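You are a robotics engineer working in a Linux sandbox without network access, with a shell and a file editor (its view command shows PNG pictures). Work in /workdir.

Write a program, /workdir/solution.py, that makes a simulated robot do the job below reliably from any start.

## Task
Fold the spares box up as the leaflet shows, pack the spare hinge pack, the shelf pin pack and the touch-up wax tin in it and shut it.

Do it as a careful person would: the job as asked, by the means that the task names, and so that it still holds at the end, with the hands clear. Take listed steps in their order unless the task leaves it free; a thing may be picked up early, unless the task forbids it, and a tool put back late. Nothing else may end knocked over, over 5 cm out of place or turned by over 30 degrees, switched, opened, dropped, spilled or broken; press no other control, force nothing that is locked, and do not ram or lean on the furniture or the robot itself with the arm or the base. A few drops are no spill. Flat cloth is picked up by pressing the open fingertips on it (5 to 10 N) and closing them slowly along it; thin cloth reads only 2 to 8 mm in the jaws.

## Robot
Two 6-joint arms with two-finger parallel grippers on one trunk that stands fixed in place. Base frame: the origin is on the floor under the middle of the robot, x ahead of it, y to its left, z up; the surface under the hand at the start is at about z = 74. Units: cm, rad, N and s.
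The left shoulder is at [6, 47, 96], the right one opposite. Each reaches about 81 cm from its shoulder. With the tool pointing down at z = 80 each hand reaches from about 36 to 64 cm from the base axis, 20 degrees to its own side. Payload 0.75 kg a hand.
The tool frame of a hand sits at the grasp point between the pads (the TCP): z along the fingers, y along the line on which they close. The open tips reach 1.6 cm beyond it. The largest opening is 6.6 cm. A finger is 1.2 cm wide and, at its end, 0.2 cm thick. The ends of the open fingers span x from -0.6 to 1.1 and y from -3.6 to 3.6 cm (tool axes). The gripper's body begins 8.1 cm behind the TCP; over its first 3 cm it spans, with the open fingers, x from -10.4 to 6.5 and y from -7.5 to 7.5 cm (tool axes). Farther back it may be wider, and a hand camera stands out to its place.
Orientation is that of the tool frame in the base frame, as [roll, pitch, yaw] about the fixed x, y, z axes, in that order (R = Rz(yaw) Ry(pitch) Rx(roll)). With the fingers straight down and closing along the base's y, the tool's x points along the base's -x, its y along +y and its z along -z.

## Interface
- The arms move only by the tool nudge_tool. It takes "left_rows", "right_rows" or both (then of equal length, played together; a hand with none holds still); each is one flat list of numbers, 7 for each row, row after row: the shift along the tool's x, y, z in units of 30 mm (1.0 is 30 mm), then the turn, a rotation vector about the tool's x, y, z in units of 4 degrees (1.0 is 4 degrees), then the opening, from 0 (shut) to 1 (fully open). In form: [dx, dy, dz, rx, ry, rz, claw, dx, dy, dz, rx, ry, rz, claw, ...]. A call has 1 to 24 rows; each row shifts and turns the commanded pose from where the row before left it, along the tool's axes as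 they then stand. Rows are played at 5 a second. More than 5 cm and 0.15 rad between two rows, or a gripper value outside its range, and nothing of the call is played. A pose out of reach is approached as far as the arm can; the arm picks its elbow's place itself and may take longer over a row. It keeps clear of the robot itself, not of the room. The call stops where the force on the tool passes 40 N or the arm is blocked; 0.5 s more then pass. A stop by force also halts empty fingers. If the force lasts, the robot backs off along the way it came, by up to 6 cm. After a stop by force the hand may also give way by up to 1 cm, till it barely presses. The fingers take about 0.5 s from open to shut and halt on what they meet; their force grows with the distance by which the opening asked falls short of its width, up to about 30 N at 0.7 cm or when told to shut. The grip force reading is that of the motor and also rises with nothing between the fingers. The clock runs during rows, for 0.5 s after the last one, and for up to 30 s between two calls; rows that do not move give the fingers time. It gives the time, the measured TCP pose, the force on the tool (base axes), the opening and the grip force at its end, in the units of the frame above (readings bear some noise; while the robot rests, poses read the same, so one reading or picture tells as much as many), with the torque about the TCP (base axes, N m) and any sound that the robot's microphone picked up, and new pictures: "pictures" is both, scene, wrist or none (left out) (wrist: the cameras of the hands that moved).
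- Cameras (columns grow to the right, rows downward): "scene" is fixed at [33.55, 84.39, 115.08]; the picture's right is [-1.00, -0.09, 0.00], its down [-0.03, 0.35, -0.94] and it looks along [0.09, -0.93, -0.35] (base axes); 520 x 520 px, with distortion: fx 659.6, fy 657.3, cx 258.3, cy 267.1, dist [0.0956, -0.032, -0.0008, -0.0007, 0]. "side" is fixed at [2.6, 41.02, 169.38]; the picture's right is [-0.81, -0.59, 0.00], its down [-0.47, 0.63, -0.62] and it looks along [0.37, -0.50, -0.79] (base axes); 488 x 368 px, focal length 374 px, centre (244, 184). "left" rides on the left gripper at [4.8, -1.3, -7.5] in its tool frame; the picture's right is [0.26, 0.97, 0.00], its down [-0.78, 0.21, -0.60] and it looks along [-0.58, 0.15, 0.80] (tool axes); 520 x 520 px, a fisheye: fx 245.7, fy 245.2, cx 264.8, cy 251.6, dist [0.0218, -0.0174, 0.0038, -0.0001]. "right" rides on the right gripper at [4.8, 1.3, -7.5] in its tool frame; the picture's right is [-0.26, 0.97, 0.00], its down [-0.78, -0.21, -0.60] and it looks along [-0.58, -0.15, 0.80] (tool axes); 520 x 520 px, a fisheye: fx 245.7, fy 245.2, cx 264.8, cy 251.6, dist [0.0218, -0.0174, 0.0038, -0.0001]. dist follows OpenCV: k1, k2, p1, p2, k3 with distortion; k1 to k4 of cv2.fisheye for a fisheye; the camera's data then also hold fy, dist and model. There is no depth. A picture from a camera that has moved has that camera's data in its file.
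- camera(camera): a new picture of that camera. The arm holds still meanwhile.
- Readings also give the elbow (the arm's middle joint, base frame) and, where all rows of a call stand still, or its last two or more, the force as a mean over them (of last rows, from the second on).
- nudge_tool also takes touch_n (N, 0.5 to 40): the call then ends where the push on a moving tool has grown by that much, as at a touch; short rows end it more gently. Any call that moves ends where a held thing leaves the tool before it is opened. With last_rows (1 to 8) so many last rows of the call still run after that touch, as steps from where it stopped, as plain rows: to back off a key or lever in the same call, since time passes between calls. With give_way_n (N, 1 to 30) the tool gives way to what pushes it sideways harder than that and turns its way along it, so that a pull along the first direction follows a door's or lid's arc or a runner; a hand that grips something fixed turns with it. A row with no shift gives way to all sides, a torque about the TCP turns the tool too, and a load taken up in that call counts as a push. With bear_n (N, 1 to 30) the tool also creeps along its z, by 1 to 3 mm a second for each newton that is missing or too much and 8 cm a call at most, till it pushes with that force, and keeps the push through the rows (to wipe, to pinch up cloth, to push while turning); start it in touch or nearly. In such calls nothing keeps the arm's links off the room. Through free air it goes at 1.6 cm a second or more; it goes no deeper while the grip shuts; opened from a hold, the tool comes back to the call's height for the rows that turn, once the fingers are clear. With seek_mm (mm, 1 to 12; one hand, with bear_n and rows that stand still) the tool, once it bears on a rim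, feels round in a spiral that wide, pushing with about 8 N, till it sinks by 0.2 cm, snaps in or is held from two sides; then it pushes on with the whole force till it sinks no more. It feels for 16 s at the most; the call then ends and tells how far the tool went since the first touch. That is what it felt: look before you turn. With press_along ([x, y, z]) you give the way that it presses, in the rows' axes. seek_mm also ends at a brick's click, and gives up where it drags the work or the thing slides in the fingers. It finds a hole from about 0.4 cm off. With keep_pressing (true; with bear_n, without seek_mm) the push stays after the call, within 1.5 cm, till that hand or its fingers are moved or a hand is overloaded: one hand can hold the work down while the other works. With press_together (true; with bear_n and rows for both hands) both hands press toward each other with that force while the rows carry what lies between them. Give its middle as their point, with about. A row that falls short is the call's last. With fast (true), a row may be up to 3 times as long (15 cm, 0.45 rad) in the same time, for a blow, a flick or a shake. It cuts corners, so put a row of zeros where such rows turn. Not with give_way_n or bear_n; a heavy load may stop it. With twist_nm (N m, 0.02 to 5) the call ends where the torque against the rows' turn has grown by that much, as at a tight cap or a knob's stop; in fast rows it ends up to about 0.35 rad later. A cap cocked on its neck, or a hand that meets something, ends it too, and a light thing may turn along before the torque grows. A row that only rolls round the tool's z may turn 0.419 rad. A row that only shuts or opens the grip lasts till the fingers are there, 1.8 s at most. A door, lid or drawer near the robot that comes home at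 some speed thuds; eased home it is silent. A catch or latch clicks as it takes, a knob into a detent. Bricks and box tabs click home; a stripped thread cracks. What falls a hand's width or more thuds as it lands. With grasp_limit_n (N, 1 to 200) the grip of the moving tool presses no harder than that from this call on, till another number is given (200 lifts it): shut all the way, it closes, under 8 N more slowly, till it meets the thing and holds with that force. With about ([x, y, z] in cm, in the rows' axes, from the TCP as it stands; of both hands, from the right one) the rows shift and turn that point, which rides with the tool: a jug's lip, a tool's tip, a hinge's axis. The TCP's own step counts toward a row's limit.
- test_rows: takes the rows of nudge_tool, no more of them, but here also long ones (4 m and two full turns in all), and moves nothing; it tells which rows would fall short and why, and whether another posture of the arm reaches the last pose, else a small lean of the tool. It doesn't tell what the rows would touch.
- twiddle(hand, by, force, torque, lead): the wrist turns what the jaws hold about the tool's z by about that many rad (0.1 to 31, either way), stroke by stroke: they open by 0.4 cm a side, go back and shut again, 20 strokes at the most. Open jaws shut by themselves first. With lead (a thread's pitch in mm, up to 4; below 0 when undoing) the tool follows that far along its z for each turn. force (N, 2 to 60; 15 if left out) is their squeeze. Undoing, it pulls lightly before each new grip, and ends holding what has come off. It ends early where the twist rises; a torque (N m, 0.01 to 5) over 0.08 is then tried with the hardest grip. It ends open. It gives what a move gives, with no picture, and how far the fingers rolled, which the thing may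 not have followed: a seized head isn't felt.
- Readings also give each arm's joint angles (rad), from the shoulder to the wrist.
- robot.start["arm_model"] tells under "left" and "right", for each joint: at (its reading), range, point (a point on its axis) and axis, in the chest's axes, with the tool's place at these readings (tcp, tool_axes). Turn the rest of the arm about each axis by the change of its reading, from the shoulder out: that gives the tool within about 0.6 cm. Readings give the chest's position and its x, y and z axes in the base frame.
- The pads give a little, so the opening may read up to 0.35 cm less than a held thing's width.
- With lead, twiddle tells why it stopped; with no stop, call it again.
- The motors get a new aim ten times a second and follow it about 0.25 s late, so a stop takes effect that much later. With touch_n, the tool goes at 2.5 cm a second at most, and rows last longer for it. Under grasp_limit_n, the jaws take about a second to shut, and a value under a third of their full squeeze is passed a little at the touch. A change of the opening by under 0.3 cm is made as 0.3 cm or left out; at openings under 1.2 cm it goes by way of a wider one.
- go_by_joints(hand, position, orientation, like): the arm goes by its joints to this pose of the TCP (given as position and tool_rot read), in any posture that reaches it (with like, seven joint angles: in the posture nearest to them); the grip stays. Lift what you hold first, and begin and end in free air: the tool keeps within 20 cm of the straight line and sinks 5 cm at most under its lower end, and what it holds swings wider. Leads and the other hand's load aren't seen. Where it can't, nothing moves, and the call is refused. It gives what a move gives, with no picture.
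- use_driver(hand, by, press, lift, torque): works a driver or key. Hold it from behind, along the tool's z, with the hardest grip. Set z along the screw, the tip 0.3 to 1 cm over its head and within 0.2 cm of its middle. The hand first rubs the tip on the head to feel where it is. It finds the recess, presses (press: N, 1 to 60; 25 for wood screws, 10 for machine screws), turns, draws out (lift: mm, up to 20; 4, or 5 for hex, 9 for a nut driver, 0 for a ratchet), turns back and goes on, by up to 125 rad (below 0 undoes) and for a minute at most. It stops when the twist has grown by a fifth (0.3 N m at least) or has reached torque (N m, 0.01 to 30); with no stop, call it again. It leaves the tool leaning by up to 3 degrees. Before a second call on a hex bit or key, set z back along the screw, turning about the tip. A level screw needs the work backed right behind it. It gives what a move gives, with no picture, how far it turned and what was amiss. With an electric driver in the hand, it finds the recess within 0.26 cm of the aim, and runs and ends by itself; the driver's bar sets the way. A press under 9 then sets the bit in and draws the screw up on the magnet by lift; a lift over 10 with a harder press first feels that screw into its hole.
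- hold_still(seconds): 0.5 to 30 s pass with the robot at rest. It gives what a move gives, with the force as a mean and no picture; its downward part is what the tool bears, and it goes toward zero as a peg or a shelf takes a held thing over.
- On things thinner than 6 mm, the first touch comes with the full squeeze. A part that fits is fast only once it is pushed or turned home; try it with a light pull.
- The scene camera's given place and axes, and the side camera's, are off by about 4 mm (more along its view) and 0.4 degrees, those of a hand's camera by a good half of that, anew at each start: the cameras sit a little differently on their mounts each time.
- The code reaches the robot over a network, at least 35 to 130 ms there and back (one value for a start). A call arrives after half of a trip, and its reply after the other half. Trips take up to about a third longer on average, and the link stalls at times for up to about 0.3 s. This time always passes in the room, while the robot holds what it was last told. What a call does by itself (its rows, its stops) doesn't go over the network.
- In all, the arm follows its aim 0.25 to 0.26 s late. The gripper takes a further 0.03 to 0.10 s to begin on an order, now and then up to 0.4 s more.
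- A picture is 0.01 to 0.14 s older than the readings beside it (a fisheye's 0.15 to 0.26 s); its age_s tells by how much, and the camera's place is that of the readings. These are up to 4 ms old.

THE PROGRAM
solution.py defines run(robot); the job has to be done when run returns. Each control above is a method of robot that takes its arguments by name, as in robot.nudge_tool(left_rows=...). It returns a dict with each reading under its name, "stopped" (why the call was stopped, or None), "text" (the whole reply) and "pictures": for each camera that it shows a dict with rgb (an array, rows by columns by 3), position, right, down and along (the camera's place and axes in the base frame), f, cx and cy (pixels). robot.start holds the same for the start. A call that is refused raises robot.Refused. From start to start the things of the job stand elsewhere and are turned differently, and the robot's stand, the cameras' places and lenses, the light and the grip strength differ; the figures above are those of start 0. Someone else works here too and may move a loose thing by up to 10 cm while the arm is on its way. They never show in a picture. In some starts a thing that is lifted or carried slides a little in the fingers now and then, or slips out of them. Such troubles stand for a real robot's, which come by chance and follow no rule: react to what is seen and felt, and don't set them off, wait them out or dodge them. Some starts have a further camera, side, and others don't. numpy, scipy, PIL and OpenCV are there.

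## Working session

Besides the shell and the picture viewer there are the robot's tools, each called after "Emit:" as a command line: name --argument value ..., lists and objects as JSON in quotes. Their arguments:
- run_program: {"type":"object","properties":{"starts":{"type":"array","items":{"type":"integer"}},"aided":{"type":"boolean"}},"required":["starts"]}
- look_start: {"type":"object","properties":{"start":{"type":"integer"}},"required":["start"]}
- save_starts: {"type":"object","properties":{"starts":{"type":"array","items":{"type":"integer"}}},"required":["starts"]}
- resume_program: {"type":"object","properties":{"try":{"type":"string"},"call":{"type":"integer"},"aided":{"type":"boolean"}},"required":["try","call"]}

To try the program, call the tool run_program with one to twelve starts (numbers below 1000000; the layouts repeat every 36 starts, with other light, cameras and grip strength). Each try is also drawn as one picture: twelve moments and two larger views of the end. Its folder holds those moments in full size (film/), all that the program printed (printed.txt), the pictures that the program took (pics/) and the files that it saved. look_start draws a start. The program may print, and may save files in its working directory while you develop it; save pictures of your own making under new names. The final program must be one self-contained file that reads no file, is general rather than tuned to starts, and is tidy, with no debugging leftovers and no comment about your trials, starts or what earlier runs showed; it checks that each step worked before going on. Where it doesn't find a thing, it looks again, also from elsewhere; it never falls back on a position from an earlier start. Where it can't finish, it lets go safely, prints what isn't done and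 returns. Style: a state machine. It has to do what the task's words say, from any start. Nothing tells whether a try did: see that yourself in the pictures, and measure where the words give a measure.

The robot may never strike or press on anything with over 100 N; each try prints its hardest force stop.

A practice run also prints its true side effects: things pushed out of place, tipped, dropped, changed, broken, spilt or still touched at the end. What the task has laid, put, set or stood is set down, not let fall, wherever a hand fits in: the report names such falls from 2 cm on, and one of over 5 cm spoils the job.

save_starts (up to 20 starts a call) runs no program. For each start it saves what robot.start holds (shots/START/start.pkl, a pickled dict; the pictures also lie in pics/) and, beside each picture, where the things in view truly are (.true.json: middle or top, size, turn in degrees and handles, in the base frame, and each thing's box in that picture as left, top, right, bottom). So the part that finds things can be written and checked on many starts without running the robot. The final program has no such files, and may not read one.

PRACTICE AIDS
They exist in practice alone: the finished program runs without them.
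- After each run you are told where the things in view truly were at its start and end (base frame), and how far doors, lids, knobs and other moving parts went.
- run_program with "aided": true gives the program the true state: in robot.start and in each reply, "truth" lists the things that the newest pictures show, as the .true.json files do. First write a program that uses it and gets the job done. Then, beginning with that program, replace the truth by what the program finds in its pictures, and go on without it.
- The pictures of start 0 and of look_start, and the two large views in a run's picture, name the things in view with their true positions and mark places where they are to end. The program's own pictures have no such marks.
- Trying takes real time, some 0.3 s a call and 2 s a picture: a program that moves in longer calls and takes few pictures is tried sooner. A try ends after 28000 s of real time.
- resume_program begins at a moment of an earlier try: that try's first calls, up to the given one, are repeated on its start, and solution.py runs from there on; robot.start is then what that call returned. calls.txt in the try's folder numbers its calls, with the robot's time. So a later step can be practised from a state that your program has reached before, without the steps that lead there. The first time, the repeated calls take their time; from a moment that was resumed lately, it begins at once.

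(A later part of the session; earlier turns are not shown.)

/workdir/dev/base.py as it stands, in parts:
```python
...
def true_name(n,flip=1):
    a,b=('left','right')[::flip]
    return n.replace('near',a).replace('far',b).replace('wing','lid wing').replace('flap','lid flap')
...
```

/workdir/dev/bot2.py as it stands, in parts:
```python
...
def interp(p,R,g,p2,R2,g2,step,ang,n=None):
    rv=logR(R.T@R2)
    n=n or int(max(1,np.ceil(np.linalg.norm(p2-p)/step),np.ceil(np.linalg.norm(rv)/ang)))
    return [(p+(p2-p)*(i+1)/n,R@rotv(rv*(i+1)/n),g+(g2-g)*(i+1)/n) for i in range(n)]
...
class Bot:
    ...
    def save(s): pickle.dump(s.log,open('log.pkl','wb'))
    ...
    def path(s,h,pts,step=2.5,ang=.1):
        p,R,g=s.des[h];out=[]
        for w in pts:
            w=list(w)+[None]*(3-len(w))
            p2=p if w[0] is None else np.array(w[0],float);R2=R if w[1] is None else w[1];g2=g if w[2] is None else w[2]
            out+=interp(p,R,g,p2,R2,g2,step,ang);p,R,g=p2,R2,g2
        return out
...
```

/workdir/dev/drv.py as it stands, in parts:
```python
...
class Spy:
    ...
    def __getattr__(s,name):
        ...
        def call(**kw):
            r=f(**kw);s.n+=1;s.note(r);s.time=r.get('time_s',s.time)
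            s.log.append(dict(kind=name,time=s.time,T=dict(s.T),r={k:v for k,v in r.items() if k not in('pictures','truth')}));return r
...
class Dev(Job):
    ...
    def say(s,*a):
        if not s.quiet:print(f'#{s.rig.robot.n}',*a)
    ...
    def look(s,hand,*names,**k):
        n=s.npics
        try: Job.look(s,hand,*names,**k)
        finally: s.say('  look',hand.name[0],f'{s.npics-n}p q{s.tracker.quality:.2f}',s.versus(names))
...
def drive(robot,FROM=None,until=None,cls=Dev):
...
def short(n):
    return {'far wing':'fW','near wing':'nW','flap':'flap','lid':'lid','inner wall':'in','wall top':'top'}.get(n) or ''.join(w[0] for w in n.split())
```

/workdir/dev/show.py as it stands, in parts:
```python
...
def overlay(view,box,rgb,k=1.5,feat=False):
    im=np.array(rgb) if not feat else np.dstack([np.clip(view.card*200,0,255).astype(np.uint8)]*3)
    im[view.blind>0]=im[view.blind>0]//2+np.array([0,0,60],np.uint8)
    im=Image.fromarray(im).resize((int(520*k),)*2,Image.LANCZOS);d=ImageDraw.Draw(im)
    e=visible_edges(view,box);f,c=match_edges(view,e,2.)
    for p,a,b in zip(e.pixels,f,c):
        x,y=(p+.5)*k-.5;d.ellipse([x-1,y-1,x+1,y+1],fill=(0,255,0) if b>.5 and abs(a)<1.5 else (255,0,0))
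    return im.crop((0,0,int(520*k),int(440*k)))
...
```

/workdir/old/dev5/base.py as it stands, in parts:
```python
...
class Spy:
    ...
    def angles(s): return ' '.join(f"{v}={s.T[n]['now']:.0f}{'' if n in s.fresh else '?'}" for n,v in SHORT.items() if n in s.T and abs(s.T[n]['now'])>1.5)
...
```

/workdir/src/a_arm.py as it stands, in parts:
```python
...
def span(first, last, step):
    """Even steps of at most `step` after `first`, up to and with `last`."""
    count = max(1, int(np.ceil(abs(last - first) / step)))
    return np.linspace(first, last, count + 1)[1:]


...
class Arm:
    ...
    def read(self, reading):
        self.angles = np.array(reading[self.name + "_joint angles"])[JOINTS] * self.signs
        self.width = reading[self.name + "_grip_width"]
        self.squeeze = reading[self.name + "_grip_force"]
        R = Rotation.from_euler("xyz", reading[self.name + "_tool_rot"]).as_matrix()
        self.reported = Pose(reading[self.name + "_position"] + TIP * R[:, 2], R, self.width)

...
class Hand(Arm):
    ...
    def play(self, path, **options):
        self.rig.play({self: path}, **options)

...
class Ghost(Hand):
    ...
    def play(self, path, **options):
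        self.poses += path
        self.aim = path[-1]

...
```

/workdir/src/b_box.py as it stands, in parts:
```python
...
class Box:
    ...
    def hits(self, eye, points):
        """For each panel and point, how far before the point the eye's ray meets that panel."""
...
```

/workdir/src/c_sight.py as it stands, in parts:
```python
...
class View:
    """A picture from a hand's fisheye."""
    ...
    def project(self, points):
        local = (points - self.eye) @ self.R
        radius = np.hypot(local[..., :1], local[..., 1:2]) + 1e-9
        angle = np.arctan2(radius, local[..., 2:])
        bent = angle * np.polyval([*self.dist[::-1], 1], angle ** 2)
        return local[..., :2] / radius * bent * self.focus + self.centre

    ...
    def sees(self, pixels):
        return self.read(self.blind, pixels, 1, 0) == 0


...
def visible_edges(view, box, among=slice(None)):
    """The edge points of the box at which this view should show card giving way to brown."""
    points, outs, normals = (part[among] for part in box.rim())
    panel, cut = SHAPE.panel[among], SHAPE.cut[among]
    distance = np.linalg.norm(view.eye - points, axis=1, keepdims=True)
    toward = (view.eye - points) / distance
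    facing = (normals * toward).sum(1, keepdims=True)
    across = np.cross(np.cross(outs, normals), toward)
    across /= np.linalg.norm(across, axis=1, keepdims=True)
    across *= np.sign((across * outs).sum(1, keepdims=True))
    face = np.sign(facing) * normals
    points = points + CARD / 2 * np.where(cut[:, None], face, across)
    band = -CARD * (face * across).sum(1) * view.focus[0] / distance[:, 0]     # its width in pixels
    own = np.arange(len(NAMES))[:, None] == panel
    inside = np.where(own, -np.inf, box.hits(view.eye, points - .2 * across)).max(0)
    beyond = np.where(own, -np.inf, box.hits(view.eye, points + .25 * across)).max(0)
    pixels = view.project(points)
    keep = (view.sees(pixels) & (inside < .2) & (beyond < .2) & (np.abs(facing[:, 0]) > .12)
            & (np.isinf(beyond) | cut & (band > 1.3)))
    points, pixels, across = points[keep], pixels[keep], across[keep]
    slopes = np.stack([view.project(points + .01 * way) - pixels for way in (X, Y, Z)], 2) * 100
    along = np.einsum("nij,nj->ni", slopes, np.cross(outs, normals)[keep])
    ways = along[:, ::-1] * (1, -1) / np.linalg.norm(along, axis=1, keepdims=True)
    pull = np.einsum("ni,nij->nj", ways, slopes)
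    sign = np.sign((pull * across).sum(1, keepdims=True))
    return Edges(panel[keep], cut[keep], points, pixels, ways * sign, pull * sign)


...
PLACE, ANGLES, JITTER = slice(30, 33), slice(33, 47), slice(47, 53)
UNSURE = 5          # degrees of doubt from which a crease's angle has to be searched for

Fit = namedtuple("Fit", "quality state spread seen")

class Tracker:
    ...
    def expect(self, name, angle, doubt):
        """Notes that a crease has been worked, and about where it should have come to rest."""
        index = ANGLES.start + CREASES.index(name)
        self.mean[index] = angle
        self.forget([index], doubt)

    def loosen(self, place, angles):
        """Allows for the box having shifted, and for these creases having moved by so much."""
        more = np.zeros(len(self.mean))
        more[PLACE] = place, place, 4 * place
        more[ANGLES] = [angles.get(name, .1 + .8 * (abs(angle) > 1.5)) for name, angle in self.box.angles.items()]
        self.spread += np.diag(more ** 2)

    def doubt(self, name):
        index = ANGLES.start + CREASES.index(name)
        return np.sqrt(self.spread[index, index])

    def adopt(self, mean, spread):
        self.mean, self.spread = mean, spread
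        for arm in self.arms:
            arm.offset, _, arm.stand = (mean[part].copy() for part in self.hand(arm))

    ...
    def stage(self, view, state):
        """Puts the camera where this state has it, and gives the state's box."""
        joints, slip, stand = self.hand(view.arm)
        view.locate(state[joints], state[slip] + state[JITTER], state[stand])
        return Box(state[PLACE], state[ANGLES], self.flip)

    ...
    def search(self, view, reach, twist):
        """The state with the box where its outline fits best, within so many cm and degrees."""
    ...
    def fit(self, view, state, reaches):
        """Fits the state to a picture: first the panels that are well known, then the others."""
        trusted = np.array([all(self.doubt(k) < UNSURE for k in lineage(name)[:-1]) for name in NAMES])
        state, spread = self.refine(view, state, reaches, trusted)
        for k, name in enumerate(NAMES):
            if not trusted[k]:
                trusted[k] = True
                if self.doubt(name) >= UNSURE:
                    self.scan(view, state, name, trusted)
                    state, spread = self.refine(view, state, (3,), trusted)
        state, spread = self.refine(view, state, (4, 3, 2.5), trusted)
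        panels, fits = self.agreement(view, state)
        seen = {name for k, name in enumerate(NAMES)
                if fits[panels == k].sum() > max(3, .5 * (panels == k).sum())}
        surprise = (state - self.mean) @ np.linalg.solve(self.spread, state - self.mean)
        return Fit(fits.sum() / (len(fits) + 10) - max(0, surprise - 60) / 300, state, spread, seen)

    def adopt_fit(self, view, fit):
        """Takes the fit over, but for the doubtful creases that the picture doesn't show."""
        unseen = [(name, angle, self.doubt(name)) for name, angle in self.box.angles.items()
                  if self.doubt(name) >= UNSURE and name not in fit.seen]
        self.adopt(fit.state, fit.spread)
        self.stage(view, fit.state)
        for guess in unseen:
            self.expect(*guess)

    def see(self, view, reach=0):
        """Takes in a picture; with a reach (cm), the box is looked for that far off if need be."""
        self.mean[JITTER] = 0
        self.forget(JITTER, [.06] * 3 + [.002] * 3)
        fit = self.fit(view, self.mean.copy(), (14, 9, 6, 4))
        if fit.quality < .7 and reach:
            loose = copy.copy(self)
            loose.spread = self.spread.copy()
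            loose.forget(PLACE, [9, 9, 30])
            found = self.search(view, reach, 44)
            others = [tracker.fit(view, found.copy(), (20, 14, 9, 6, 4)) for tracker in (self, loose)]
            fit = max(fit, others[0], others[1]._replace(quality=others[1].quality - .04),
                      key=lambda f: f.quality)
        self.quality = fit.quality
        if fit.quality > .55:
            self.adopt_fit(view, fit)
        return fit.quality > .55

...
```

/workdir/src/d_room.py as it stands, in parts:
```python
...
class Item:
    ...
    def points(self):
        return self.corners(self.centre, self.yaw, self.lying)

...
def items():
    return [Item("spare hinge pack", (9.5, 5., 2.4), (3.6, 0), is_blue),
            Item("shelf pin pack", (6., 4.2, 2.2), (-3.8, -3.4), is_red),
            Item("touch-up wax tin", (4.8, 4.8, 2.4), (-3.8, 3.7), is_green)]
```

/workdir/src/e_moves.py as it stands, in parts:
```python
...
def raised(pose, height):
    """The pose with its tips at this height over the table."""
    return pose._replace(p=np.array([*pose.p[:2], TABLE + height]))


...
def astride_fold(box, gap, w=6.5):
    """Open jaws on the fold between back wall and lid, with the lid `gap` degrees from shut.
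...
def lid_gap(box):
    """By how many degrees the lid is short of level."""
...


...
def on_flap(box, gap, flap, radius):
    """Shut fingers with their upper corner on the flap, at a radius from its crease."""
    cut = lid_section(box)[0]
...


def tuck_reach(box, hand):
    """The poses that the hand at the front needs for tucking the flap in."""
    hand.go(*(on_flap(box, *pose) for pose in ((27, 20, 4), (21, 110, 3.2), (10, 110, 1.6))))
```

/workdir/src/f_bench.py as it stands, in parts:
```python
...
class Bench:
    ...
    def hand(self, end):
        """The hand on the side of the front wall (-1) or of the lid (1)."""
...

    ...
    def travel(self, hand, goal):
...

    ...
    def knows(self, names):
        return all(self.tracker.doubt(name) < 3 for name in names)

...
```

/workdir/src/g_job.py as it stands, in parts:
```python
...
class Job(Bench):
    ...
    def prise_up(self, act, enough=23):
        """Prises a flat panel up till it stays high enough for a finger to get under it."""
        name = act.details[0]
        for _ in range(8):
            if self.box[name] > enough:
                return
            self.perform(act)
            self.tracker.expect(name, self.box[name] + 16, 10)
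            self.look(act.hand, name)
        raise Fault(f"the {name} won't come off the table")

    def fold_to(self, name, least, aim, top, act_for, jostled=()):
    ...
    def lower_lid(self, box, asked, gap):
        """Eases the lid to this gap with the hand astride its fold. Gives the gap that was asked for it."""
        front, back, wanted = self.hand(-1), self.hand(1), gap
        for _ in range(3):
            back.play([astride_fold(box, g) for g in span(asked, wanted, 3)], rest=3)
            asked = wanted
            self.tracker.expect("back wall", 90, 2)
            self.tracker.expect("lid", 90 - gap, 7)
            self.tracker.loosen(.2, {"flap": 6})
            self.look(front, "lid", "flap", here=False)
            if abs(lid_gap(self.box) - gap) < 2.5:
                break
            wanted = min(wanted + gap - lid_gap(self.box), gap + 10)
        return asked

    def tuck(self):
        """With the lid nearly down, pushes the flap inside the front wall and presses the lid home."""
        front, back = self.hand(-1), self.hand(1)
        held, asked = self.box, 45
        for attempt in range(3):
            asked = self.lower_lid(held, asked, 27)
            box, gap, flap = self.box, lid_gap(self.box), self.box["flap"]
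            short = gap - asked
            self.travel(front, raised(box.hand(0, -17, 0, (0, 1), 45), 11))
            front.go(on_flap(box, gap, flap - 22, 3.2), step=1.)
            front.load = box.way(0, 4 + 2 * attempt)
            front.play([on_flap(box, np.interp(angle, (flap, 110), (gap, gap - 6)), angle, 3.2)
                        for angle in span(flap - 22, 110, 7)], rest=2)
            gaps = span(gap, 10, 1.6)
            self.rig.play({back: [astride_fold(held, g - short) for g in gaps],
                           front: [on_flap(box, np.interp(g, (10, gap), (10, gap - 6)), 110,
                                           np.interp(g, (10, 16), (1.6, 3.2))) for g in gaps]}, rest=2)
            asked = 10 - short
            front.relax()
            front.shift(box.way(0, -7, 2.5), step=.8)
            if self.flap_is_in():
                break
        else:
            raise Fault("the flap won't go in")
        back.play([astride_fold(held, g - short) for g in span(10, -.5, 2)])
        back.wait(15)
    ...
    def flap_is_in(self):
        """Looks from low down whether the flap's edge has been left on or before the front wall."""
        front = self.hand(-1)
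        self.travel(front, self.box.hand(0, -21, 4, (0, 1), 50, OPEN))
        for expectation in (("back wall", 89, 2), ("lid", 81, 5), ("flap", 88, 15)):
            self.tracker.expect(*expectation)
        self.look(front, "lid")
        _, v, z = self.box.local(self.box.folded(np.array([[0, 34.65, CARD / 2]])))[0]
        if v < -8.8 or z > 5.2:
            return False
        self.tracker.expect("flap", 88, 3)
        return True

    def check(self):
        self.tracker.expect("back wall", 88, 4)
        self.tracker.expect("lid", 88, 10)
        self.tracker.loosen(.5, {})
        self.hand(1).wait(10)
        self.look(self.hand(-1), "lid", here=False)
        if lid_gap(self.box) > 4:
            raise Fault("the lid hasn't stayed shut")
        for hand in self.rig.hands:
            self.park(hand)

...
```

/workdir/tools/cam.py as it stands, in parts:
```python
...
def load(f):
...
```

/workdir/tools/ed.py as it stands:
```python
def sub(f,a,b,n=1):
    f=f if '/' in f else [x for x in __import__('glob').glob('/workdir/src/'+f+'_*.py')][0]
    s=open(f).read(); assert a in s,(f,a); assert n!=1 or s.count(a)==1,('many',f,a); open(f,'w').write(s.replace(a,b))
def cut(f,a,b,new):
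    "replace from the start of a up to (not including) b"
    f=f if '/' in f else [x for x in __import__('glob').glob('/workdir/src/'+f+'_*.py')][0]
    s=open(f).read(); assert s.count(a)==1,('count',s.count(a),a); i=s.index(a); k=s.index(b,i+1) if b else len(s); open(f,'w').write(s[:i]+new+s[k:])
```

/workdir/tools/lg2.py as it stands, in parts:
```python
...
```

```bash
cd /workdir; python3 tools/lg2.py 069 800 828 l "back wall" lid flap | cut -c1-130 | awk 'NR<4||/^81[5-9]|^82[6-8]/';  python3 tools/lg2.py 069 815 819 r "back wall" lid flap | cut -c1-150; ls runs/069_start35/pics | tail -12; ls tools dev; sed -n 1,60p dev/base.py
```

```text
800 aim [ 0.1 27.8  4. ] err [  0.3 -17.1   9.7] w0.0 19N F [-8  8  2] 53 44 67 [38.9, -5.4] 0 
801 aim [ 0.1 10.6 14. ] err [ 0.1 -1.4 -0.1] w0.0 19N F [-8  8  2] 58 46 67 [38.9, -5.4] 0 
802 aim [ 0.1  9.1 14.1] err [ 0.2  1.9 -5.5] w6.5 0N F [ 1 -1  4] 62 48 67 [38.9, -5.4] 0 
815 aim [-0.   6.2  6.3] err [ 0.3 -0.2  0. ] w6.5 0N F [-2  3  3] 90 62 67 [38.9, -5.4] 0 
816 aim [-0.   6.2  6.3] err [ 0.3 -0.2 -0. ] w6.5 0N F [-1  3  2] 90 62 67 [38.9, -5.4] 0 
817 aim [-0.   6.2  6.3] err [ 0.3 -0.2 -0. ] w6.5 1N F [-1  3  2] 90 63 109 [38.9, -5.4] 0 
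818 aim [-0.   6.2  6.3] err [ 0.6 -0.8 -0.3] w6.5 0N F [-10  13  12] 90 69 105 [39.1, -5.8] -1 
819 aim [-0.   5.9  4.9] err [ 0.5 -0.3  0.2] w6.5 1N F [-4  5  6] 87 81 93 [39.1, -5.9] -1 
826 aim [0.  5.9 4.9] err [ 0.5 -0.4 -0.4] w6.5 1N F [-7  8  4] 88 90 90 [39.1, -5.9] -1 
827 aim [0.  5.8 4.2] err [ 0.5 -0.3  0.2] w6.5 0N F [-3  4  4] 88 91 88 [39.1, -5.9] -1 
828 aim [0.  5.8 4.2] err [-0.1  0.7  0.6] w6.5 0N F [ 12 -13  -6] 88 92 88 [39.1, -5.8] -1 
815 aim [ -0.7 -16.1  11.4] err [ 0.6 -0.9 -0.9] w0.0 19N F [2 0 4] 90 62 67 [38.9, -5.4] 0 
816 aim [ -0.1 -17.   11. ] err [0.3 7.8 0.7] w0.0 20N F [-7 -4  3] 90 62 67 [38.9, -5.4] 0 
817 aim [-0.1 -9.2 12.1] err [ 0.4  2.1 -4.2] w0.0 20N F [-7 -7  4] 90 63 109 [38.9, -5.4] 0 
818 aim [-0.1 -7.1  8.1] err [ 0.4 -0.9 -2.4] w0.0 20N F [ 10   5 -12] 90 69 105 [39.1, -5.8] -1 
819 aim [-0.1 -7.7  6.3] err [ 0.1 -6.9  2.2] w0.0 20N F [ 8  5 -7] 87 81 93 [39.1, -5.9] -1 
898_right.json
898_right.png
907_right.json
907_right.png
910_right.json
910_right.png
913_right.json
913_right.png
916_right.json
916_right.png
920_left.json
920_left.png
dev:
__pycache__
base.py
bot.py
bot2.py
drv.py
dry.py
job1.py
job2.py
kin.py
paper.py
prim.py
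show.py
vis0.py

tools:
__pycache__
cam.py
ed.py
edges.json
edges.py
ident.py
lay.py
lg.py
lg2.py
mont.py
t1.py
t2.py
t3.py
t4.py
t5.py
truth.py
"dev hooks: loads src/*.py into one namespace, adds truth, logging and resume"
import sys,glob,pickle,copy,os,time,traceback
sys.path[:0]=['/workdir/tools','/workdir/dev']
for _f in sorted(glob.glob('/workdir/src/[a-z]_*.py')): exec(compile(open(_f).read(),_f,'exec'))
np.set_printoptions(precision=2,suppress=True,linewidth=200)
def true_name(n,flip=1):
    a,b=('left','right')[::flip]
    return n.replace('near',a).replace('far',b).replace('wing','lid wing').replace('flap','lid flap')
def short(n): return {'inner wall':'in','wall top':'top','lid':'lid','flap':'flap'}.get(n) or ''.join(w[0] for w in n.split())
```

```bash
cd /workdir; cat dev/show.py | head -60; ls runs/069_start35/pics | head -8; ls runs/069_start35/pics | wc -l; python3 -c "
import pickle
L=pickle.load(open('runs/069_start35/log.pkl','rb'))" 2>&1 | tail -1; tail -5 runs/069_start35/calls.txt; python3 -c "
import json;d=json.load(open('runs/069_start35/pics/916_right.json'));print(d.keys())"
```

```text
from base import *
from PIL import Image,ImageDraw
def overlay(view,box,rgb,k=1.5,feat=False):
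    im=np.array(rgb) if not feat else np.dstack([np.clip(view.card*200,0,255).astype(np.uint8)]*3)
    im[view.blind>0]=im[view.blind>0]//2+np.array([0,0,60],np.uint8)
    im=Image.fromarray(im).resize((int(520*k),)*2,Image.LANCZOS);d=ImageDraw.Draw(im)
    e=visible_edges(view,box);f,c=match_edges(view,e,2.)
    for p,a,b in zip(e.pixels,f,c):
        x,y=(p+.5)*k-.5;d.ellipse([x-1,y-1,x+1,y+1],fill=(0,255,0) if b>.5 and abs(a)<1.5 else (255,0,0))
    return im.crop((0,0,int(520*k),int(440*k)))
TRUE={n:n.replace('near','left').replace('far','right').replace('wing','lid wing').replace('flap','lid flap') for n in CREASES}
825_left.json
825_left.png
830_right.json
830_right.png
837_left.json
837_left.png
853_left.json
853_left.png
30
ModuleNotFoundError: No module named 'base'
844 1818.2 s nudge_tool
845 1823.0 s nudge_tool
846 1824.3 s nudge_tool
847 1824.4 s camera
848 1831.1 s nudge_tool
dict_keys(['position', 'right', 'down', 'along', 'f', 'cx', 'cy', 'fy', 'dist', 'model', 'age_s'])
```

```bash
cd /workdir; cat > tools/ov.py <<'EOF'
"python3 tools/ov.py RUN call... : refit logged pictures, draw overlays to v/ov.png"
import sys,json;sys.path[:0]=['/workdir/dev']
from drv import *
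from show import overlay,Image
def load(run):
    d=glob.glob('/workdir/runs/'+run+'*')[0];L=pickle.load(open(d+'/log.pkl','rb'))
    m=re.search(r'#(\d+)',open(d+'/printed.txt').read());n0=int(m[1]) if m else 0
    snap=pickle.load(open(sorted(glob.glob(d+'/snap_*.pkl'))[0],'rb'))
    files=sorted((f for f in glob.glob(d+'/pics/*.png') if not os.path.basename(f).startswith('000_')),key=lambda f:int(os.path.basename(f).split('_')[0]))
    pics=[(i,e) for i,e in enumerate(L,n0+1) if 'pic' in e];files=files[-len(pics):]
    return snap,{i:(e,f) for (i,e),f in zip(pics,files)}
def rebuild(snap,e,f):
    p=e['pic'];tr=snap['tracker'];tr.flip=p['flip'];tr.adopt(p['mean'].copy(),p['spread'].copy())
    arm=tr.arms[p['hand']=='right'];arm.angles=p['joints'];arm.width=p['width']
    pic=json.load(open(f[:-3]+'json'));pic['rgb']=np.array(Image.open(f).convert('RGB'));pic['position']=np.array(pic['position'])
    return tr,View(arm,pic,p['tones']),pic['rgb']
def versus(tr,e,names=None):
    T=e['T'];b=tr.box;t=T['spares box']
    return ' '.join(f"{short(n)}={b[n]:.0f}({tr.doubt(n):.0f})/{T[true_name(n,b.flip)]['now']:.0f}" for n in CREASES if true_name(n,b.flip) in T and (abs(b[n]-T[true_name(n,b.flip)]['now'])>2.5 or tr.doubt(n)>3))+' e%.1f,%.1f,%.0f'%(b.place[0]-t['centre'][0],b.place[1]-t['centre'][1],(b.place[2]-t['yaw']+90)%180-90)
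if __name__=='__main__':
    snap,P=load(sys.argv[1]);ims=[]
    if len(sys.argv)<3: print(list(P))
    for c in sys.argv[2:]:
        e,f=P[int(c)];tr,v,rgb=rebuild(snap,e,f);ok=tr.see(v,13);print(c,ok,'q%.2f'%tr.quality,versus(tr,e))
        ims.append(overlay(v,tr.stage(v,tr.mean),rgb,1.2 if len(sys.argv)<5 else .95))
    if ims:
        n=min(3,len(ims));w,h=ims[0].size;S=Image.new('RGB',(w*n,h*((len(ims)+n-1)//n)))
        for k,im in enumerate(ims):S.paste(im,(k%n*w,k//n*h))
        S.save('/workdir/v/ov.png')
EOF
python3 - <<'EOF'
s=open('/workdir/dev/drv.py').read()
s=s.replace("            r=f(**kw);s.n+=1","""            if s.log and 'arms' in s.log[-1] and hasattr(base,'JOB'):
                for h in base.JOB.rig.hands: s.log[-1]['arms'][h.name].update(aim=h.aim,command=h.command)
            r=f(**kw);s.n+=1""")
open('/workdir/dev/drv.py','w').write(s)
EOF
python3 tools/ov.py 069; python3 tools/ov.py 069 822 825 834 837 843 847
```

```text
[759, 766, 782, 785, 790, 797, 812, 822, 825, 834, 837, 840, 843, 847]
822 True q0.70 top=75(4)/79 in=100(5)/100 lid=81(5)/81 flap=88(15)/93 nfe=90(4)/90 e-2.9,11.7,0
825 True q0.76 top=75(4)/79 in=100(5)/100 bw=90(1)/87 lid=78(1)/82 flap=92(6)/93 nfe=90(4)/90 e0.9,0.6,1
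834 True q0.61 top=75(4)/79 in=100(5)/100 bw=94(1)/88 lid=88(10)/92 flap=88(3)/88 e1.2,0.7,0
837 False q0.54 top=75(4)/79 in=100(5)/100 bw=94(1)/88 lid=88(10)/92 flap=88(3)/88 e1.2,0.7,0
843 False q0.50 top=75(4)/79 in=100(5)/100 bw=94(1)/88 lid=88(10)/92 flap=88(3)/88 e1.2,0.7,0
847 True q0.62 top=75(4)/79 in=100(5)/100 bw=93(1)/88 lid=85(1)/92 flap=88(3)/88 e1.2,-0.1,0
```

View /workdir/v/ov.png

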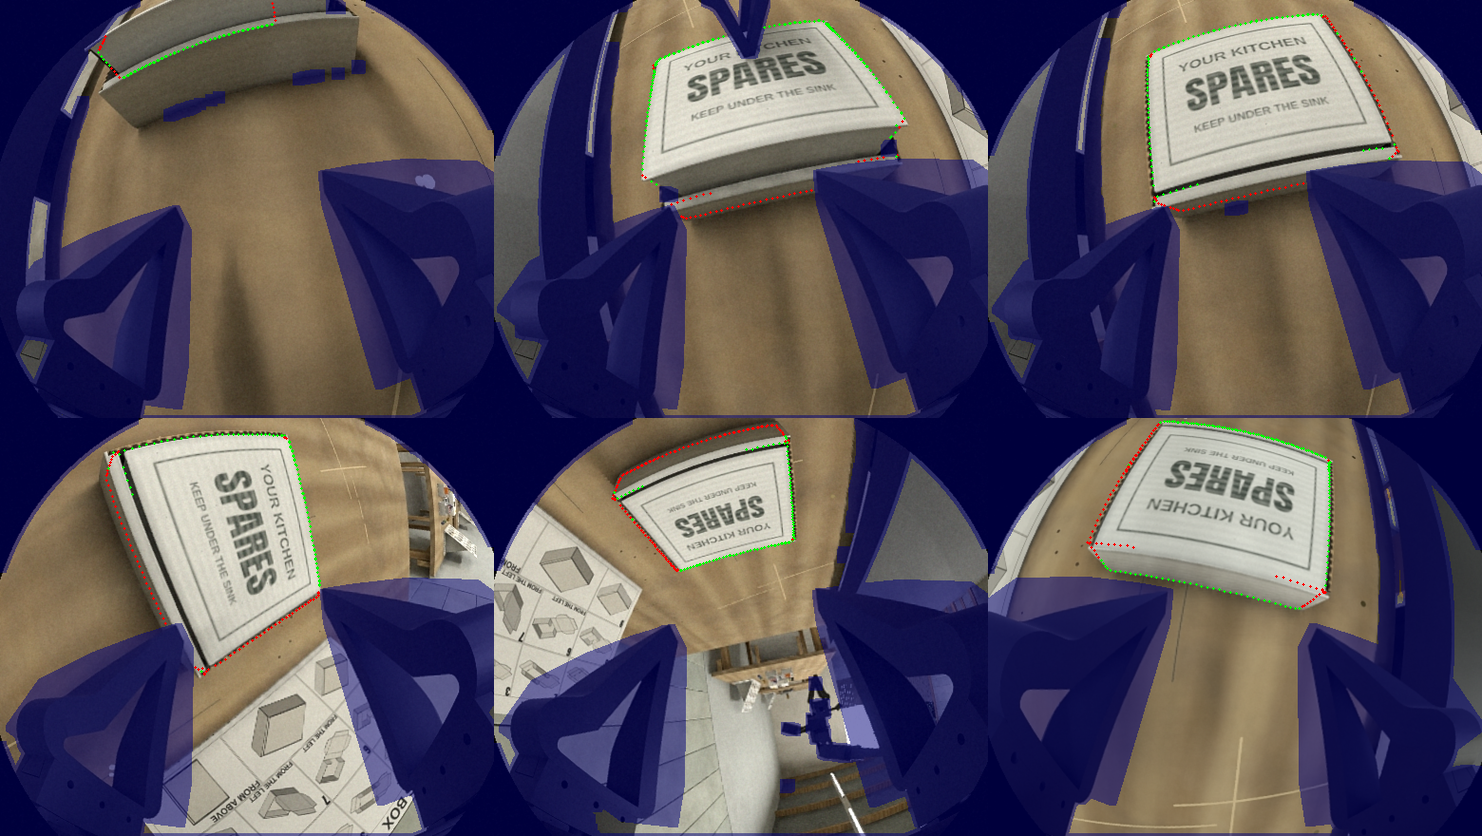

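```bash
cd /workdir; cat > /tmp/t.py <<'EOF'
import sys;sys.path[:0]=['/workdir/tools']
from ov import *
snap,P=load('069')
for c,col,rows in ((825,250,range(150,200,3)),(843,250,range(0,60,4)),(822,200,range(50,120,5))):
    e,f=P[c];tr,v,rgb=rebuild(snap,e,f);print(c,v.tones)
    print(' '.join(f"{r}:{v.colour[r,col].max():.2f}/{v.colour[r,col].min()/v.colour[r,col].max():.2f}/{v.card[r,col]:.2f}" for r in rows))
EOF
python3 /tmp/t.py
```

```text
825 (array([232.79, 229.62, 214.37], dtype=float32), np.float32(0.6650072))
150:0.97/0.99/0.95 153:0.93/0.99/0.91 156:0.89/0.99/0.85 159:0.84/0.99/0.83 162:0.49/0.94/0.41 165:0.41/0.92/0.31 168:0.43/0.90/0.30 171:0.44/0.91/0.33 174:0.44/0.88/0.29 177:0.42/0.90/0.30 180:0.41/0.89/0.28 183:0.39/0.90/0.27 186:0.33/0.92/0.25 189:0.26/0.90/0.18 192:0.21/0.89/0.14 195:0.46/0.99/0.45 198:0.53/0.96/0.47
843 (array([232.79, 229.62, 214.37], dtype=float32), np.float32(0.6650072))
0:0.34/0.63/-0.03 4:0.30/0.65/-0.01 8:0.21/0.62/-0.03 12:0.26/0.73/0.05 16:0.36/0.79/0.13 20:0.37/0.78/0.13 24:0.40/0.78/0.14 28:0.39/0.84/0.21 32:0.79/0.99/0.77 36:0.80/1.00/0.80 40:0.20/0.92/0.15 44:0.85/0.99/0.83 48:0.93/1.00/0.93 52:0.92/0.99/0.90 56:0.73/0.97/0.67
822 (array([232.79, 229.62, 214.37], dtype=float32), np.float32(0.6650072))
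50:0.43/0.89/0.29 55:0.35/0.77/0.11 60:0.38/0.77/0.12 65:0.37/0.77/0.11 70:0.38/0.78/0.13 75:0.36/0.78/0.13 80:0.36/0.78/0.13 85:0.35/0.79/0.13 90:0.36/0.77/0.11 95:0.33/0.76/0.10 100:0.32/0.77/0.11 105:0.29/0.76/0.09 110:0.21/0.75/0.05 115:0.20/0.60/-0.04
```

```bash
cd /workdir; cat > tools/reg.py <<'EOF'
"python3 tools/reg.py RUN... : refit all logged pictures from their logged priors"
import sys;sys.path[:0]=['/workdir/tools']
from ov import *
for run in sys.argv[1:]:
    snap,P=load(run);Q=[];E=[];A=[];bad=[]
    for c,(e,f) in P.items():
        tr,v,rgb=rebuild(snap,e,f)
        if tr.spread[30,30]>50 or 'spares box' not in e['T']: continue
        ok=tr.see(v);Q.append(tr.quality);b=tr.box;t=e['T']['spares box']
        if ok:
            E.append([b.place[0]-t['centre'][0],b.place[1]-t['centre'][1],(b.place[2]-t['yaw']+90)%180-90])
            errs=[b[n]-e['T'][true_name(n,b.flip)]['now'] for n in CREASES if true_name(n,b.flip) in e['T'] and tr.doubt(n)<2 and n not in('wall top','inner wall')];A+=errs
        else: bad.append(f'{c}:{tr.quality:.2f}')
    print(run,len(Q),'q %.2f'%np.mean(Q),'sd',np.std(E,0),'angles rms %.1f'%np.sqrt(np.mean(np.square(A))),'bad',*bad)
EOF
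time python3 tools/reg.py 064 067 068 069
cat > /tmp/e1.py <<'EOF'
from ed import *
sub('c','''    beyond = np.where(own, -np.inf, box.hits(view.eye, points + .25 * across)).max(0)
    pixels = view.project(points)
    keep = (view.sees(pixels) & (inside < .2) & (beyond < .2) & (np.abs(facing[:, 0]) > .12)
            & (np.isinf(beyond) | cut & (band > 1.3)))
''','''    behind = np.where(own, -np.inf, box.hits(view.eye, points + .25 * across))
    beyond, backdrop = behind.max(0), box.turns[behind.argmax(0), 2, 2]
    brink = (facing[:, 0] < 0) & (face[:, 2] > .8) & (np.abs(backdrop) < .4)    # a lit top before a dim wall
    foot = ~cut & (points[:, 2] < TABLE + .6) & (face[:, 2] < .5)               # lost in the wall's shadow
    pixels = view.project(points)
    keep = (view.sees(pixels) & (inside < .2) & (beyond < .4 - .2 * ~brink) & (np.abs(facing[:, 0]) > .12)
            & (np.isinf(beyond) | cut & (band > 1.3) | brink) & ~foot)
''')
EOF
PYTHONPATH=tools python3 /tmp/e1.py;  python3 tools/reg.py 064 067 068 069
```

```text
064 27 q 0.78 sd [0.06 0.1  0.37] angles rms 0.6 bad
067 35 q 0.65 sd [0.07 0.05 0.48] angles rms 1.3 bad 650:0.42 664:0.13 693:0.00 699:0.00 713:0.42 719:0.44 733:0.00 739:0.46
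068 11 q 0.81 sd [0.04 0.1  0.25] angles rms 0.9 bad
069 14 q 0.67 sd [0.09 0.23 0.23] angles rms 1.0 bad 822:0.19 837:0.54 840:0.52 843:0.50 847:0.39
064 27 q 0.76 sd [0.06 0.1  0.37] angles rms 0.6 bad
067 35 q 0.65 sd [0.07 0.05 0.39] angles rms 1.2 bad 650:0.42 655:0.53 664:0.13 693:0.00 699:0.00 733:0.00 739:0.46
068 11 q 0.78 sd [0.04 0.09 0.21] angles rms 0.8 bad
069 14 q 0.70 sd [0.06 0.15 0.24] angles rms 0.8 bad 822:0.36 837:0.53 840:0.51 843:0.50 847:0.43
real	0m20.840s
user	0m20.799s
sys	0m0.176s
```

```bash
cd /workdir; cat > /tmp/t.py <<'EOF'
import sys;sys.path[:0]=['/workdir/tools']
from ov import *
snap,P=load('069');ims=[]
e,f=P[825];tr,v,rgb=rebuild(snap,e,f);tr.loosen(.6,{});print(tr.see(v),tr.quality,versus(tr,e));m,s=tr.mean.copy(),tr.spread.copy();ims.append(overlay(v,tr.stage(v,tr.mean),rgb,.95))
for c in (834,837,840,843,847):
    e,f=P[c];tr,v,rgb=rebuild(snap,e,f);tr.adopt(m.copy(),s.copy());tr.expect('back wall',88,2);tr.expect('lid',88,10);tr.expect('flap',88,3);tr.loosen(.5,{})
    print(c,tr.see(v),'%.2f'%tr.quality,versus(tr,e),'gap %.1f'%lid_gap(tr.box));ims.append(overlay(v,tr.stage(v,tr.mean),rgb,.95))
w,h=ims[0].size;S=Image.new('RGB',(w*3,h*2))
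for k,im in enumerate(ims):S.paste(im,(k%3*w,k//3*h))
S.save('/workdir/v/ov.png')
snap,P=load('067')
for c in (650,655,659):
    e,f=P[c];tr,v,rgb=rebuild(snap,e,f);tr.expect('back wall',3,5);tr.expect('lid',0,3);print(c,tr.see(v),'%.2f'%tr.quality,versus(tr,e))
EOF
python3 /tmp/t.py
```

```text
True 0.8927690958801869 top=76(4)/79 in=100(5)/100 flap=91(6)/93 nfe=90(5)/90 e1.0,0.3,0
834 True 0.91 top=76(4)/79 in=100(5)/100 flap=88(3)/88 nfe=90(5)/90 e1.0,0.2,0 gap 1.1
837 True 0.91 top=76(4)/79 in=100(5)/100 flap=88(3)/88 nfe=90(5)/90 e1.0,0.2,0 gap 0.9
840 True 0.84 top=76(4)/79 in=100(5)/100 flap=88(3)/88 nfe=90(5)/90 e1.0,0.2,0 gap 1.0
843 True 0.85 top=76(4)/79 in=100(5)/100 flap=88(3)/88 nfe=90(5)/90 e1.0,0.2,0 gap 1.1
847 True 0.80 top=74(4)/79 in=100(5)/100 flap=88(3)/88 nfe=90(5)/90 e1.0,-0.0,1 gap 0.4
650 False 0.09 top=79(4)/78 in=100(4)/101 bw=3(5)/9 flap=34(10)/66 nfe=90(4)/90 nbe=84(3)/84 ffe=90(4)/90 e1.2,0.2,0
655 True 0.79 top=78(4)/78 in=100(4)/101 flap=32(4)/66 nfe=90(4)/90 ffe=90(4)/90 e1.0,0.1,-0
659 True 0.70 top=78(4)/78 in=100(4)/101 bw=6(2)/9 nfe=90(4)/90 ffe=90(4)/90 e1.1,-0.0,-1
```

```bash
cd /workdir; cat > /tmp/e1.py <<'EOF'
from ed import *
sub('c','(face[:, 2] > .8)','(face[:, 2] > .5)')
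sub('c','''        unseen = [(name, angle, self.doubt(name)) for name, angle in self.box.angles.items()
                  if self.doubt(name) >= UNSURE and name not in fit.seen]
        self.adopt(fit.state, fit.spread)
        self.stage(view, fit.state)
        for guess in unseen:
            self.expect(*guess)
''','''        guesses = [(name, angle, self.doubt(name)) for name, angle in self.box.angles.items()]
        self.adopt(fit.state, fit.spread)
        self.stage(view, fit.state)
        for name, angle, doubt in guesses:
            if doubt >= UNSURE and (name not in fit.seen or self.doubt(name) >= SURE):
                self.expect(name, angle, doubt)
''')
sub('c','''UNSURE = 5          # degrees of doubt from which a crease's angle has to be searched for
''','''SURE = 3            # degrees of doubt under which a crease's angle counts as known
UNSURE = 5          # and from which it has to be searched for
''')
sub('f','self.tracker.doubt(name) < 3 for','self.tracker.doubt(name) < SURE for')
sub('c','Fit = namedtuple("Fit", "quality state spread seen")','Fit = namedtuple("Fit", "quality support state spread seen")')
sub('c','/ 300, state, spread, seen)','/ 300, fits.sum(), state, spread, seen)')
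sub('c','''            others = [tracker.fit(view, found.copy(), (20, 14, 9, 6, 4)) for tracker in (self, loose)]
            fit = max(fit, others[0], others[1]._replace(quality=others[1].quality - .04),
                      key=lambda f: f.quality)
''','''            near, far = (tracker.fit(view, found.copy(), (20, 14, 9, 6, 4)) for tracker in (self, loose))
            far = far._replace(quality=(far.quality - .04) * (far.support > 50))
            fit = max(fit, near, far, key=lambda f: f.quality)
''')
sub('g','''            self.tracker.expect(name, self.box[name] + 16, 10)
''','''            self.tracker.expect(name, self.box[name] + 16, 10)
            if PANELS[name].parent == "lid":
                self.tracker.loosen(0, {"back wall": 4, "lid": 2})
''')
cut('g','''        front = self.hand(-1)
        self.travel(front, self.box.hand(0, -21''','''        _, v, z = self.box.local''','''        for expectation in (("back wall", 88, 2), ("lid", 81, 5), ("flap", 88, 15)):
            self.tracker.expect(*expectation)
        self.tracker.loosen(.7, {})
        self.look(self.hand(-1), "lid", here=False)
''')
sub('g','Looks from low down whether','Looks whether')
sub('g','''self.tracker.expect("back wall", 88, 4)
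        self.tracker.expect("lid", 88, 10)
        self.tracker.loosen(.5, {})''','''self.tracker.expect("back wall", 88, 2)
        self.tracker.expect("lid", 88, 10)
        self.tracker.loosen(.7, {})''')
sub('g','if lid_gap(self.box) > 4:','if lid_gap(self.box) > 5:')
sub('g','''self.tracker.loosen(.2, {"flap": 6})''','''self.tracker.loosen(.4, {"flap": 6})''')
cut('g','            asked = self.lower_lid(held, asked, 27)','            asked = 10 - short','''            asked = self.lower_lid(held, asked, 28)
            box, gap, flap = self.box, lid_gap(self.box), self.box["flap"]
            short = gap - asked
            self.travel(front, raised(box.hand(0, -17, 0, (0, 1), 45), 11))
            front.go(on_flap(box, gap, flap - 22, 3.1), step=1.)
            front.load = box.way(0, 6 + 2 * attempt)
            front.play([on_flap(box, np.interp(angle, (flap, 108), (gap, gap - 2)), angle, 3.1)
                        for angle in span(flap - 22, 108, 7)], rest=2)
            gaps = span(gap, 10, 1.6)
            self.rig.play({back: [astride_fold(held, g - short) for g in gaps],
                           front: [on_flap(box, min(g, gap - 2), 108, np.interp(g, (10, 17), (1.6, 3.1)))
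                                   for g in gaps]}, rest=2)
''')
sub('e','((27, 20, 4), (21, 110, 3.2), (10, 110, 1.6))','((28, 20, 4), (26, 108, 3.1), (10, 108, 1.6))')
EOF
PYTHONPATH=tools python3 /tmp/e1.py
cat > solution.py <<'EOF'
import sys;sys.path[:0]=['/workdir/dev']
from drv import *
import base
real=base.on_flap;state={'miss':True}
def fake(box,*a):
    p=real(box,*a)
    return p._replace(p=p.p+box.way(0,-6,0)) if state['miss'] else p
base.on_flap=fake
class D(Dev):
    def flap_is_in(s):
        r=Job.flap_is_in(s);state['miss']=False;s.say('in?',r,s.versus(('back wall','lid','flap')));return r
def run(robot):
    drive(robot,('069',806),'none',D)
EOF
```

```text
(no output)
```

Emit:
resume_program --try "069_start35" --call 806 --aided true

```text
start 35: the program ran to its end; ended at 1798 s after 35 calls; force stops 0; side effects: none; picture: runs/070_start35/film.png
truly, at the start (base frame, cm): spares box middle [37.0, -6.8, 74.1], turned -10.0 degrees; spare hinge pack middle [43.9, -41.1, 75.2], turned -14.0 degrees; spares box inside top [37.1, -6.7, 74.3], turned -10.0 degrees; shelf pin pack middle [34.0, -39.6, 75.1], turned -86.0 degrees; touch-up wax tin middle [58.3, 32.4, 75.2], turned 144.0 degrees; spares box back wall middle [39.1, 4.3, 74.1], turned to -0.0 degrees (shut 90.0, open 0.0); spares box left back ear middle [27.0, 6.5, 74.1], turned to 0.0 degrees (shut 90.0, open 0.0); spares box left side middle [24.9, -4.6, 74.1], turned to 0.0 degrees (shut 90.0, open 0.0); spares box lid middle [41.0, 14.9, 74.1], turned to 0.0 degrees (shut 90.0, open 0.0); spares box left lid wing middle [30.0, 17.3, 74.1], turned to 0.0 degrees (shut 90.0, open 0.0); spares box right back ear middle [51.2, 2.0, 74.1], turned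 to 0.0 degrees (shut 90.0, open 0.0); spares box right side middle [49.1, -9.0, 74.1], turned to 0.0 degrees (shut 90.0, open 0.0); spares box right lid wing middle [52.2, 13.2, 74.1], turned to 0.0 degrees (shut 90.0, open 0.0); spares box front wall middle [35.0, -18.0, 74.1], turned to -0.0 degrees (shut 90.0, open 0.0); spares box left front ear middle [22.9, -15.7, 74.1], turned to -0.0 degrees (shut 90.0, open 0.0); spares box inner wall middle [33.9, -23.8, 74.1], turned to -0.0 degrees (shut 90.0, open 0.0)
truly, at the end (base frame, cm): spares box middle [39.0, -5.5, 74.1], turned 0.0 degrees; spare hinge pack middle [42.8, -5.7, 75.5], turned 90.0 degrees; spares box inside top [39.0, -5.3, 74.3], turned 0.0 degrees; shelf pin pack middle [35.4, -8.4, 75.4], turned -90.0 degrees; touch-up wax tin middle [35.1, -1.9, 75.5], turned 53.0 degrees; spares box wall top middle [39.0, -13.9, 79.5], turned to 78.6 degrees (shut 90.0, open 0.0); spares box left front ear middle [32.3, -13.9, 76.9], turned to 89.6 degrees (shut 90.0, open 0.0); spares box front wall middle [39.0, -14.2, 76.8], turned to 89.6 degrees (shut 90.0, open 0.0); spares box lid flap middle [39.0, -13.1, 78.2], turned to 90.7 degrees (shut 90.0, open 0.0); spares box inner wall middle [39.0, -13.5, 77.0], turned to 100.5 degrees (shut 90.0, open 0.0); spares box left lid wing middle [29.8, -5.3, 77.9], turned to 90.6 degrees (shut 90.0, open 0.0); spares box left side middle [29.3, -5.5, 76.8], turned to 89.0 degrees (shut 90.0, open 0.0); spares box lid middle [39.0, -4.8, 79.9], turned to 88.6 degrees (shut 90.0, open 0.0); spares box left back ear middle [32.2, 2.8, 76.9], turned to 89.5 degrees (shut 90.0, open 0.0); spares box back wall middle [39.0, 3.2, 76.8], turned to 88.2 degrees (shut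 90.0, open 0.0); spares box right lid wing middle [48.2, -5.3, 77.9], turned to 91.3 degrees (shut 90.0, open 0.0)
truly, parts that move: spares box back wall turns from 90 (shut) to 0 (open) degrees: -0 at the start, -0 to 90.5 on the way, 88.2 at the end; spares box left back ear turns from 90 (shut) to 0 (open) degrees: 0 at the start, 0 to 90 on the way, 89.5 at the end; spares box left side turns from 90 (shut) to 0 (open) degrees: 0 at the start, 0 to 89 on the way, 89 at the end; spares box lid turns from 90 (shut) to 0 (open) degrees: 0 at the start, -1.3 to 88.6 on the way, 88.6 at the end; spares box left lid wing turns from 90 (shut) to 0 (open) degrees: 0 at the start, 0 to 90.9 on the way, 90.6 at the end; spares box right back ear turns from 90 (shut) to 0 (open) degrees: 0 at the start, 0 to 90.1 on the way, 89.5 at the end; spares box right side turns from 90 (shut) to 0 (open) degrees: 0 at the start, 0 to 89 on the way, 89 at the end; spares box right lid wing turns from 90 (shut) to 0 (open) degrees: 0 at the start, 0 to 91.6 on the way, 91.3 at the end
== tuck #806 t=1701 fw=90/90 top=75/79 in=100/100 bw=1/82 lid=23/58 flap=68/67 nW=91/91 nfe=90/90 nbe=90/89 fW=92/92 fbe=90/89 @40.0,-5.3,0 e1.1,0.1,0
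#810   look r 1p q0.56 lid=60/59 flap=68/67 @39.9,-5.2,0 e1.0,0.2,0
#818   look r 1p q0.90 lid=82/80 @39.9,-5.5,0 e1.0,-0.1,0
#818 in? False bw=88/90 lid=82/80 flap=68/67 @39.9,-5.5,0 e1.0,-0.1,0
#822   look r 1p q0.62 lid=65/66 flap=70/67 @39.9,-5.2,0 e1.0,0.3,0
#830   look r 1p q0.89 lid=80/80 @40.0,-5.3,0 e1.0,0.2,0
#830 in? True bw=86/87 lid=80/80 flap=88/93 @40.0,-5.3,0 e1.0,0.2,0
== check #834 t=1773 fw=89/90 top=75/79 in=100/100 bw=86/88 lid=80/89 flap=88/91 ns=89/89? nW=91/91 nfe=90/90 nbe=90/90 fs=89/89? fW=92/91 fbe=90/90 @40.0,-5.3,0 e1.0,0.2,0
#839   look r 1p q0.91 lid=89/89 @40.0,-5.3,0 e1.0,0.2,0
END fw=89/90 top=76/79 in=100/100 bw=88/88 lid=89/89 flap=88/91 ns=90/89 nW=91/91 nfe=90/90 nbe=90/90 fs=90/89? fW=92/91 fbe=90/90? @40.0,-5.3,0 e1.0,0.2,0 841 122
```

```bash
cd /workdir; python3 tools/ov.py 070 810 818 822
```

```text
810 True q0.56 top=75(4)/79 in=100(5)/100 nfe=90(4)/90 e1.0,0.2,0
818 True q0.90 top=75(4)/79 in=100(5)/100 nfe=90(5)/90 e1.0,-0.1,0
822 True q0.62 top=75(4)/79 in=100(5)/100 flap=70(3)/67 nfe=90(5)/90 e1.0,0.3,0
```

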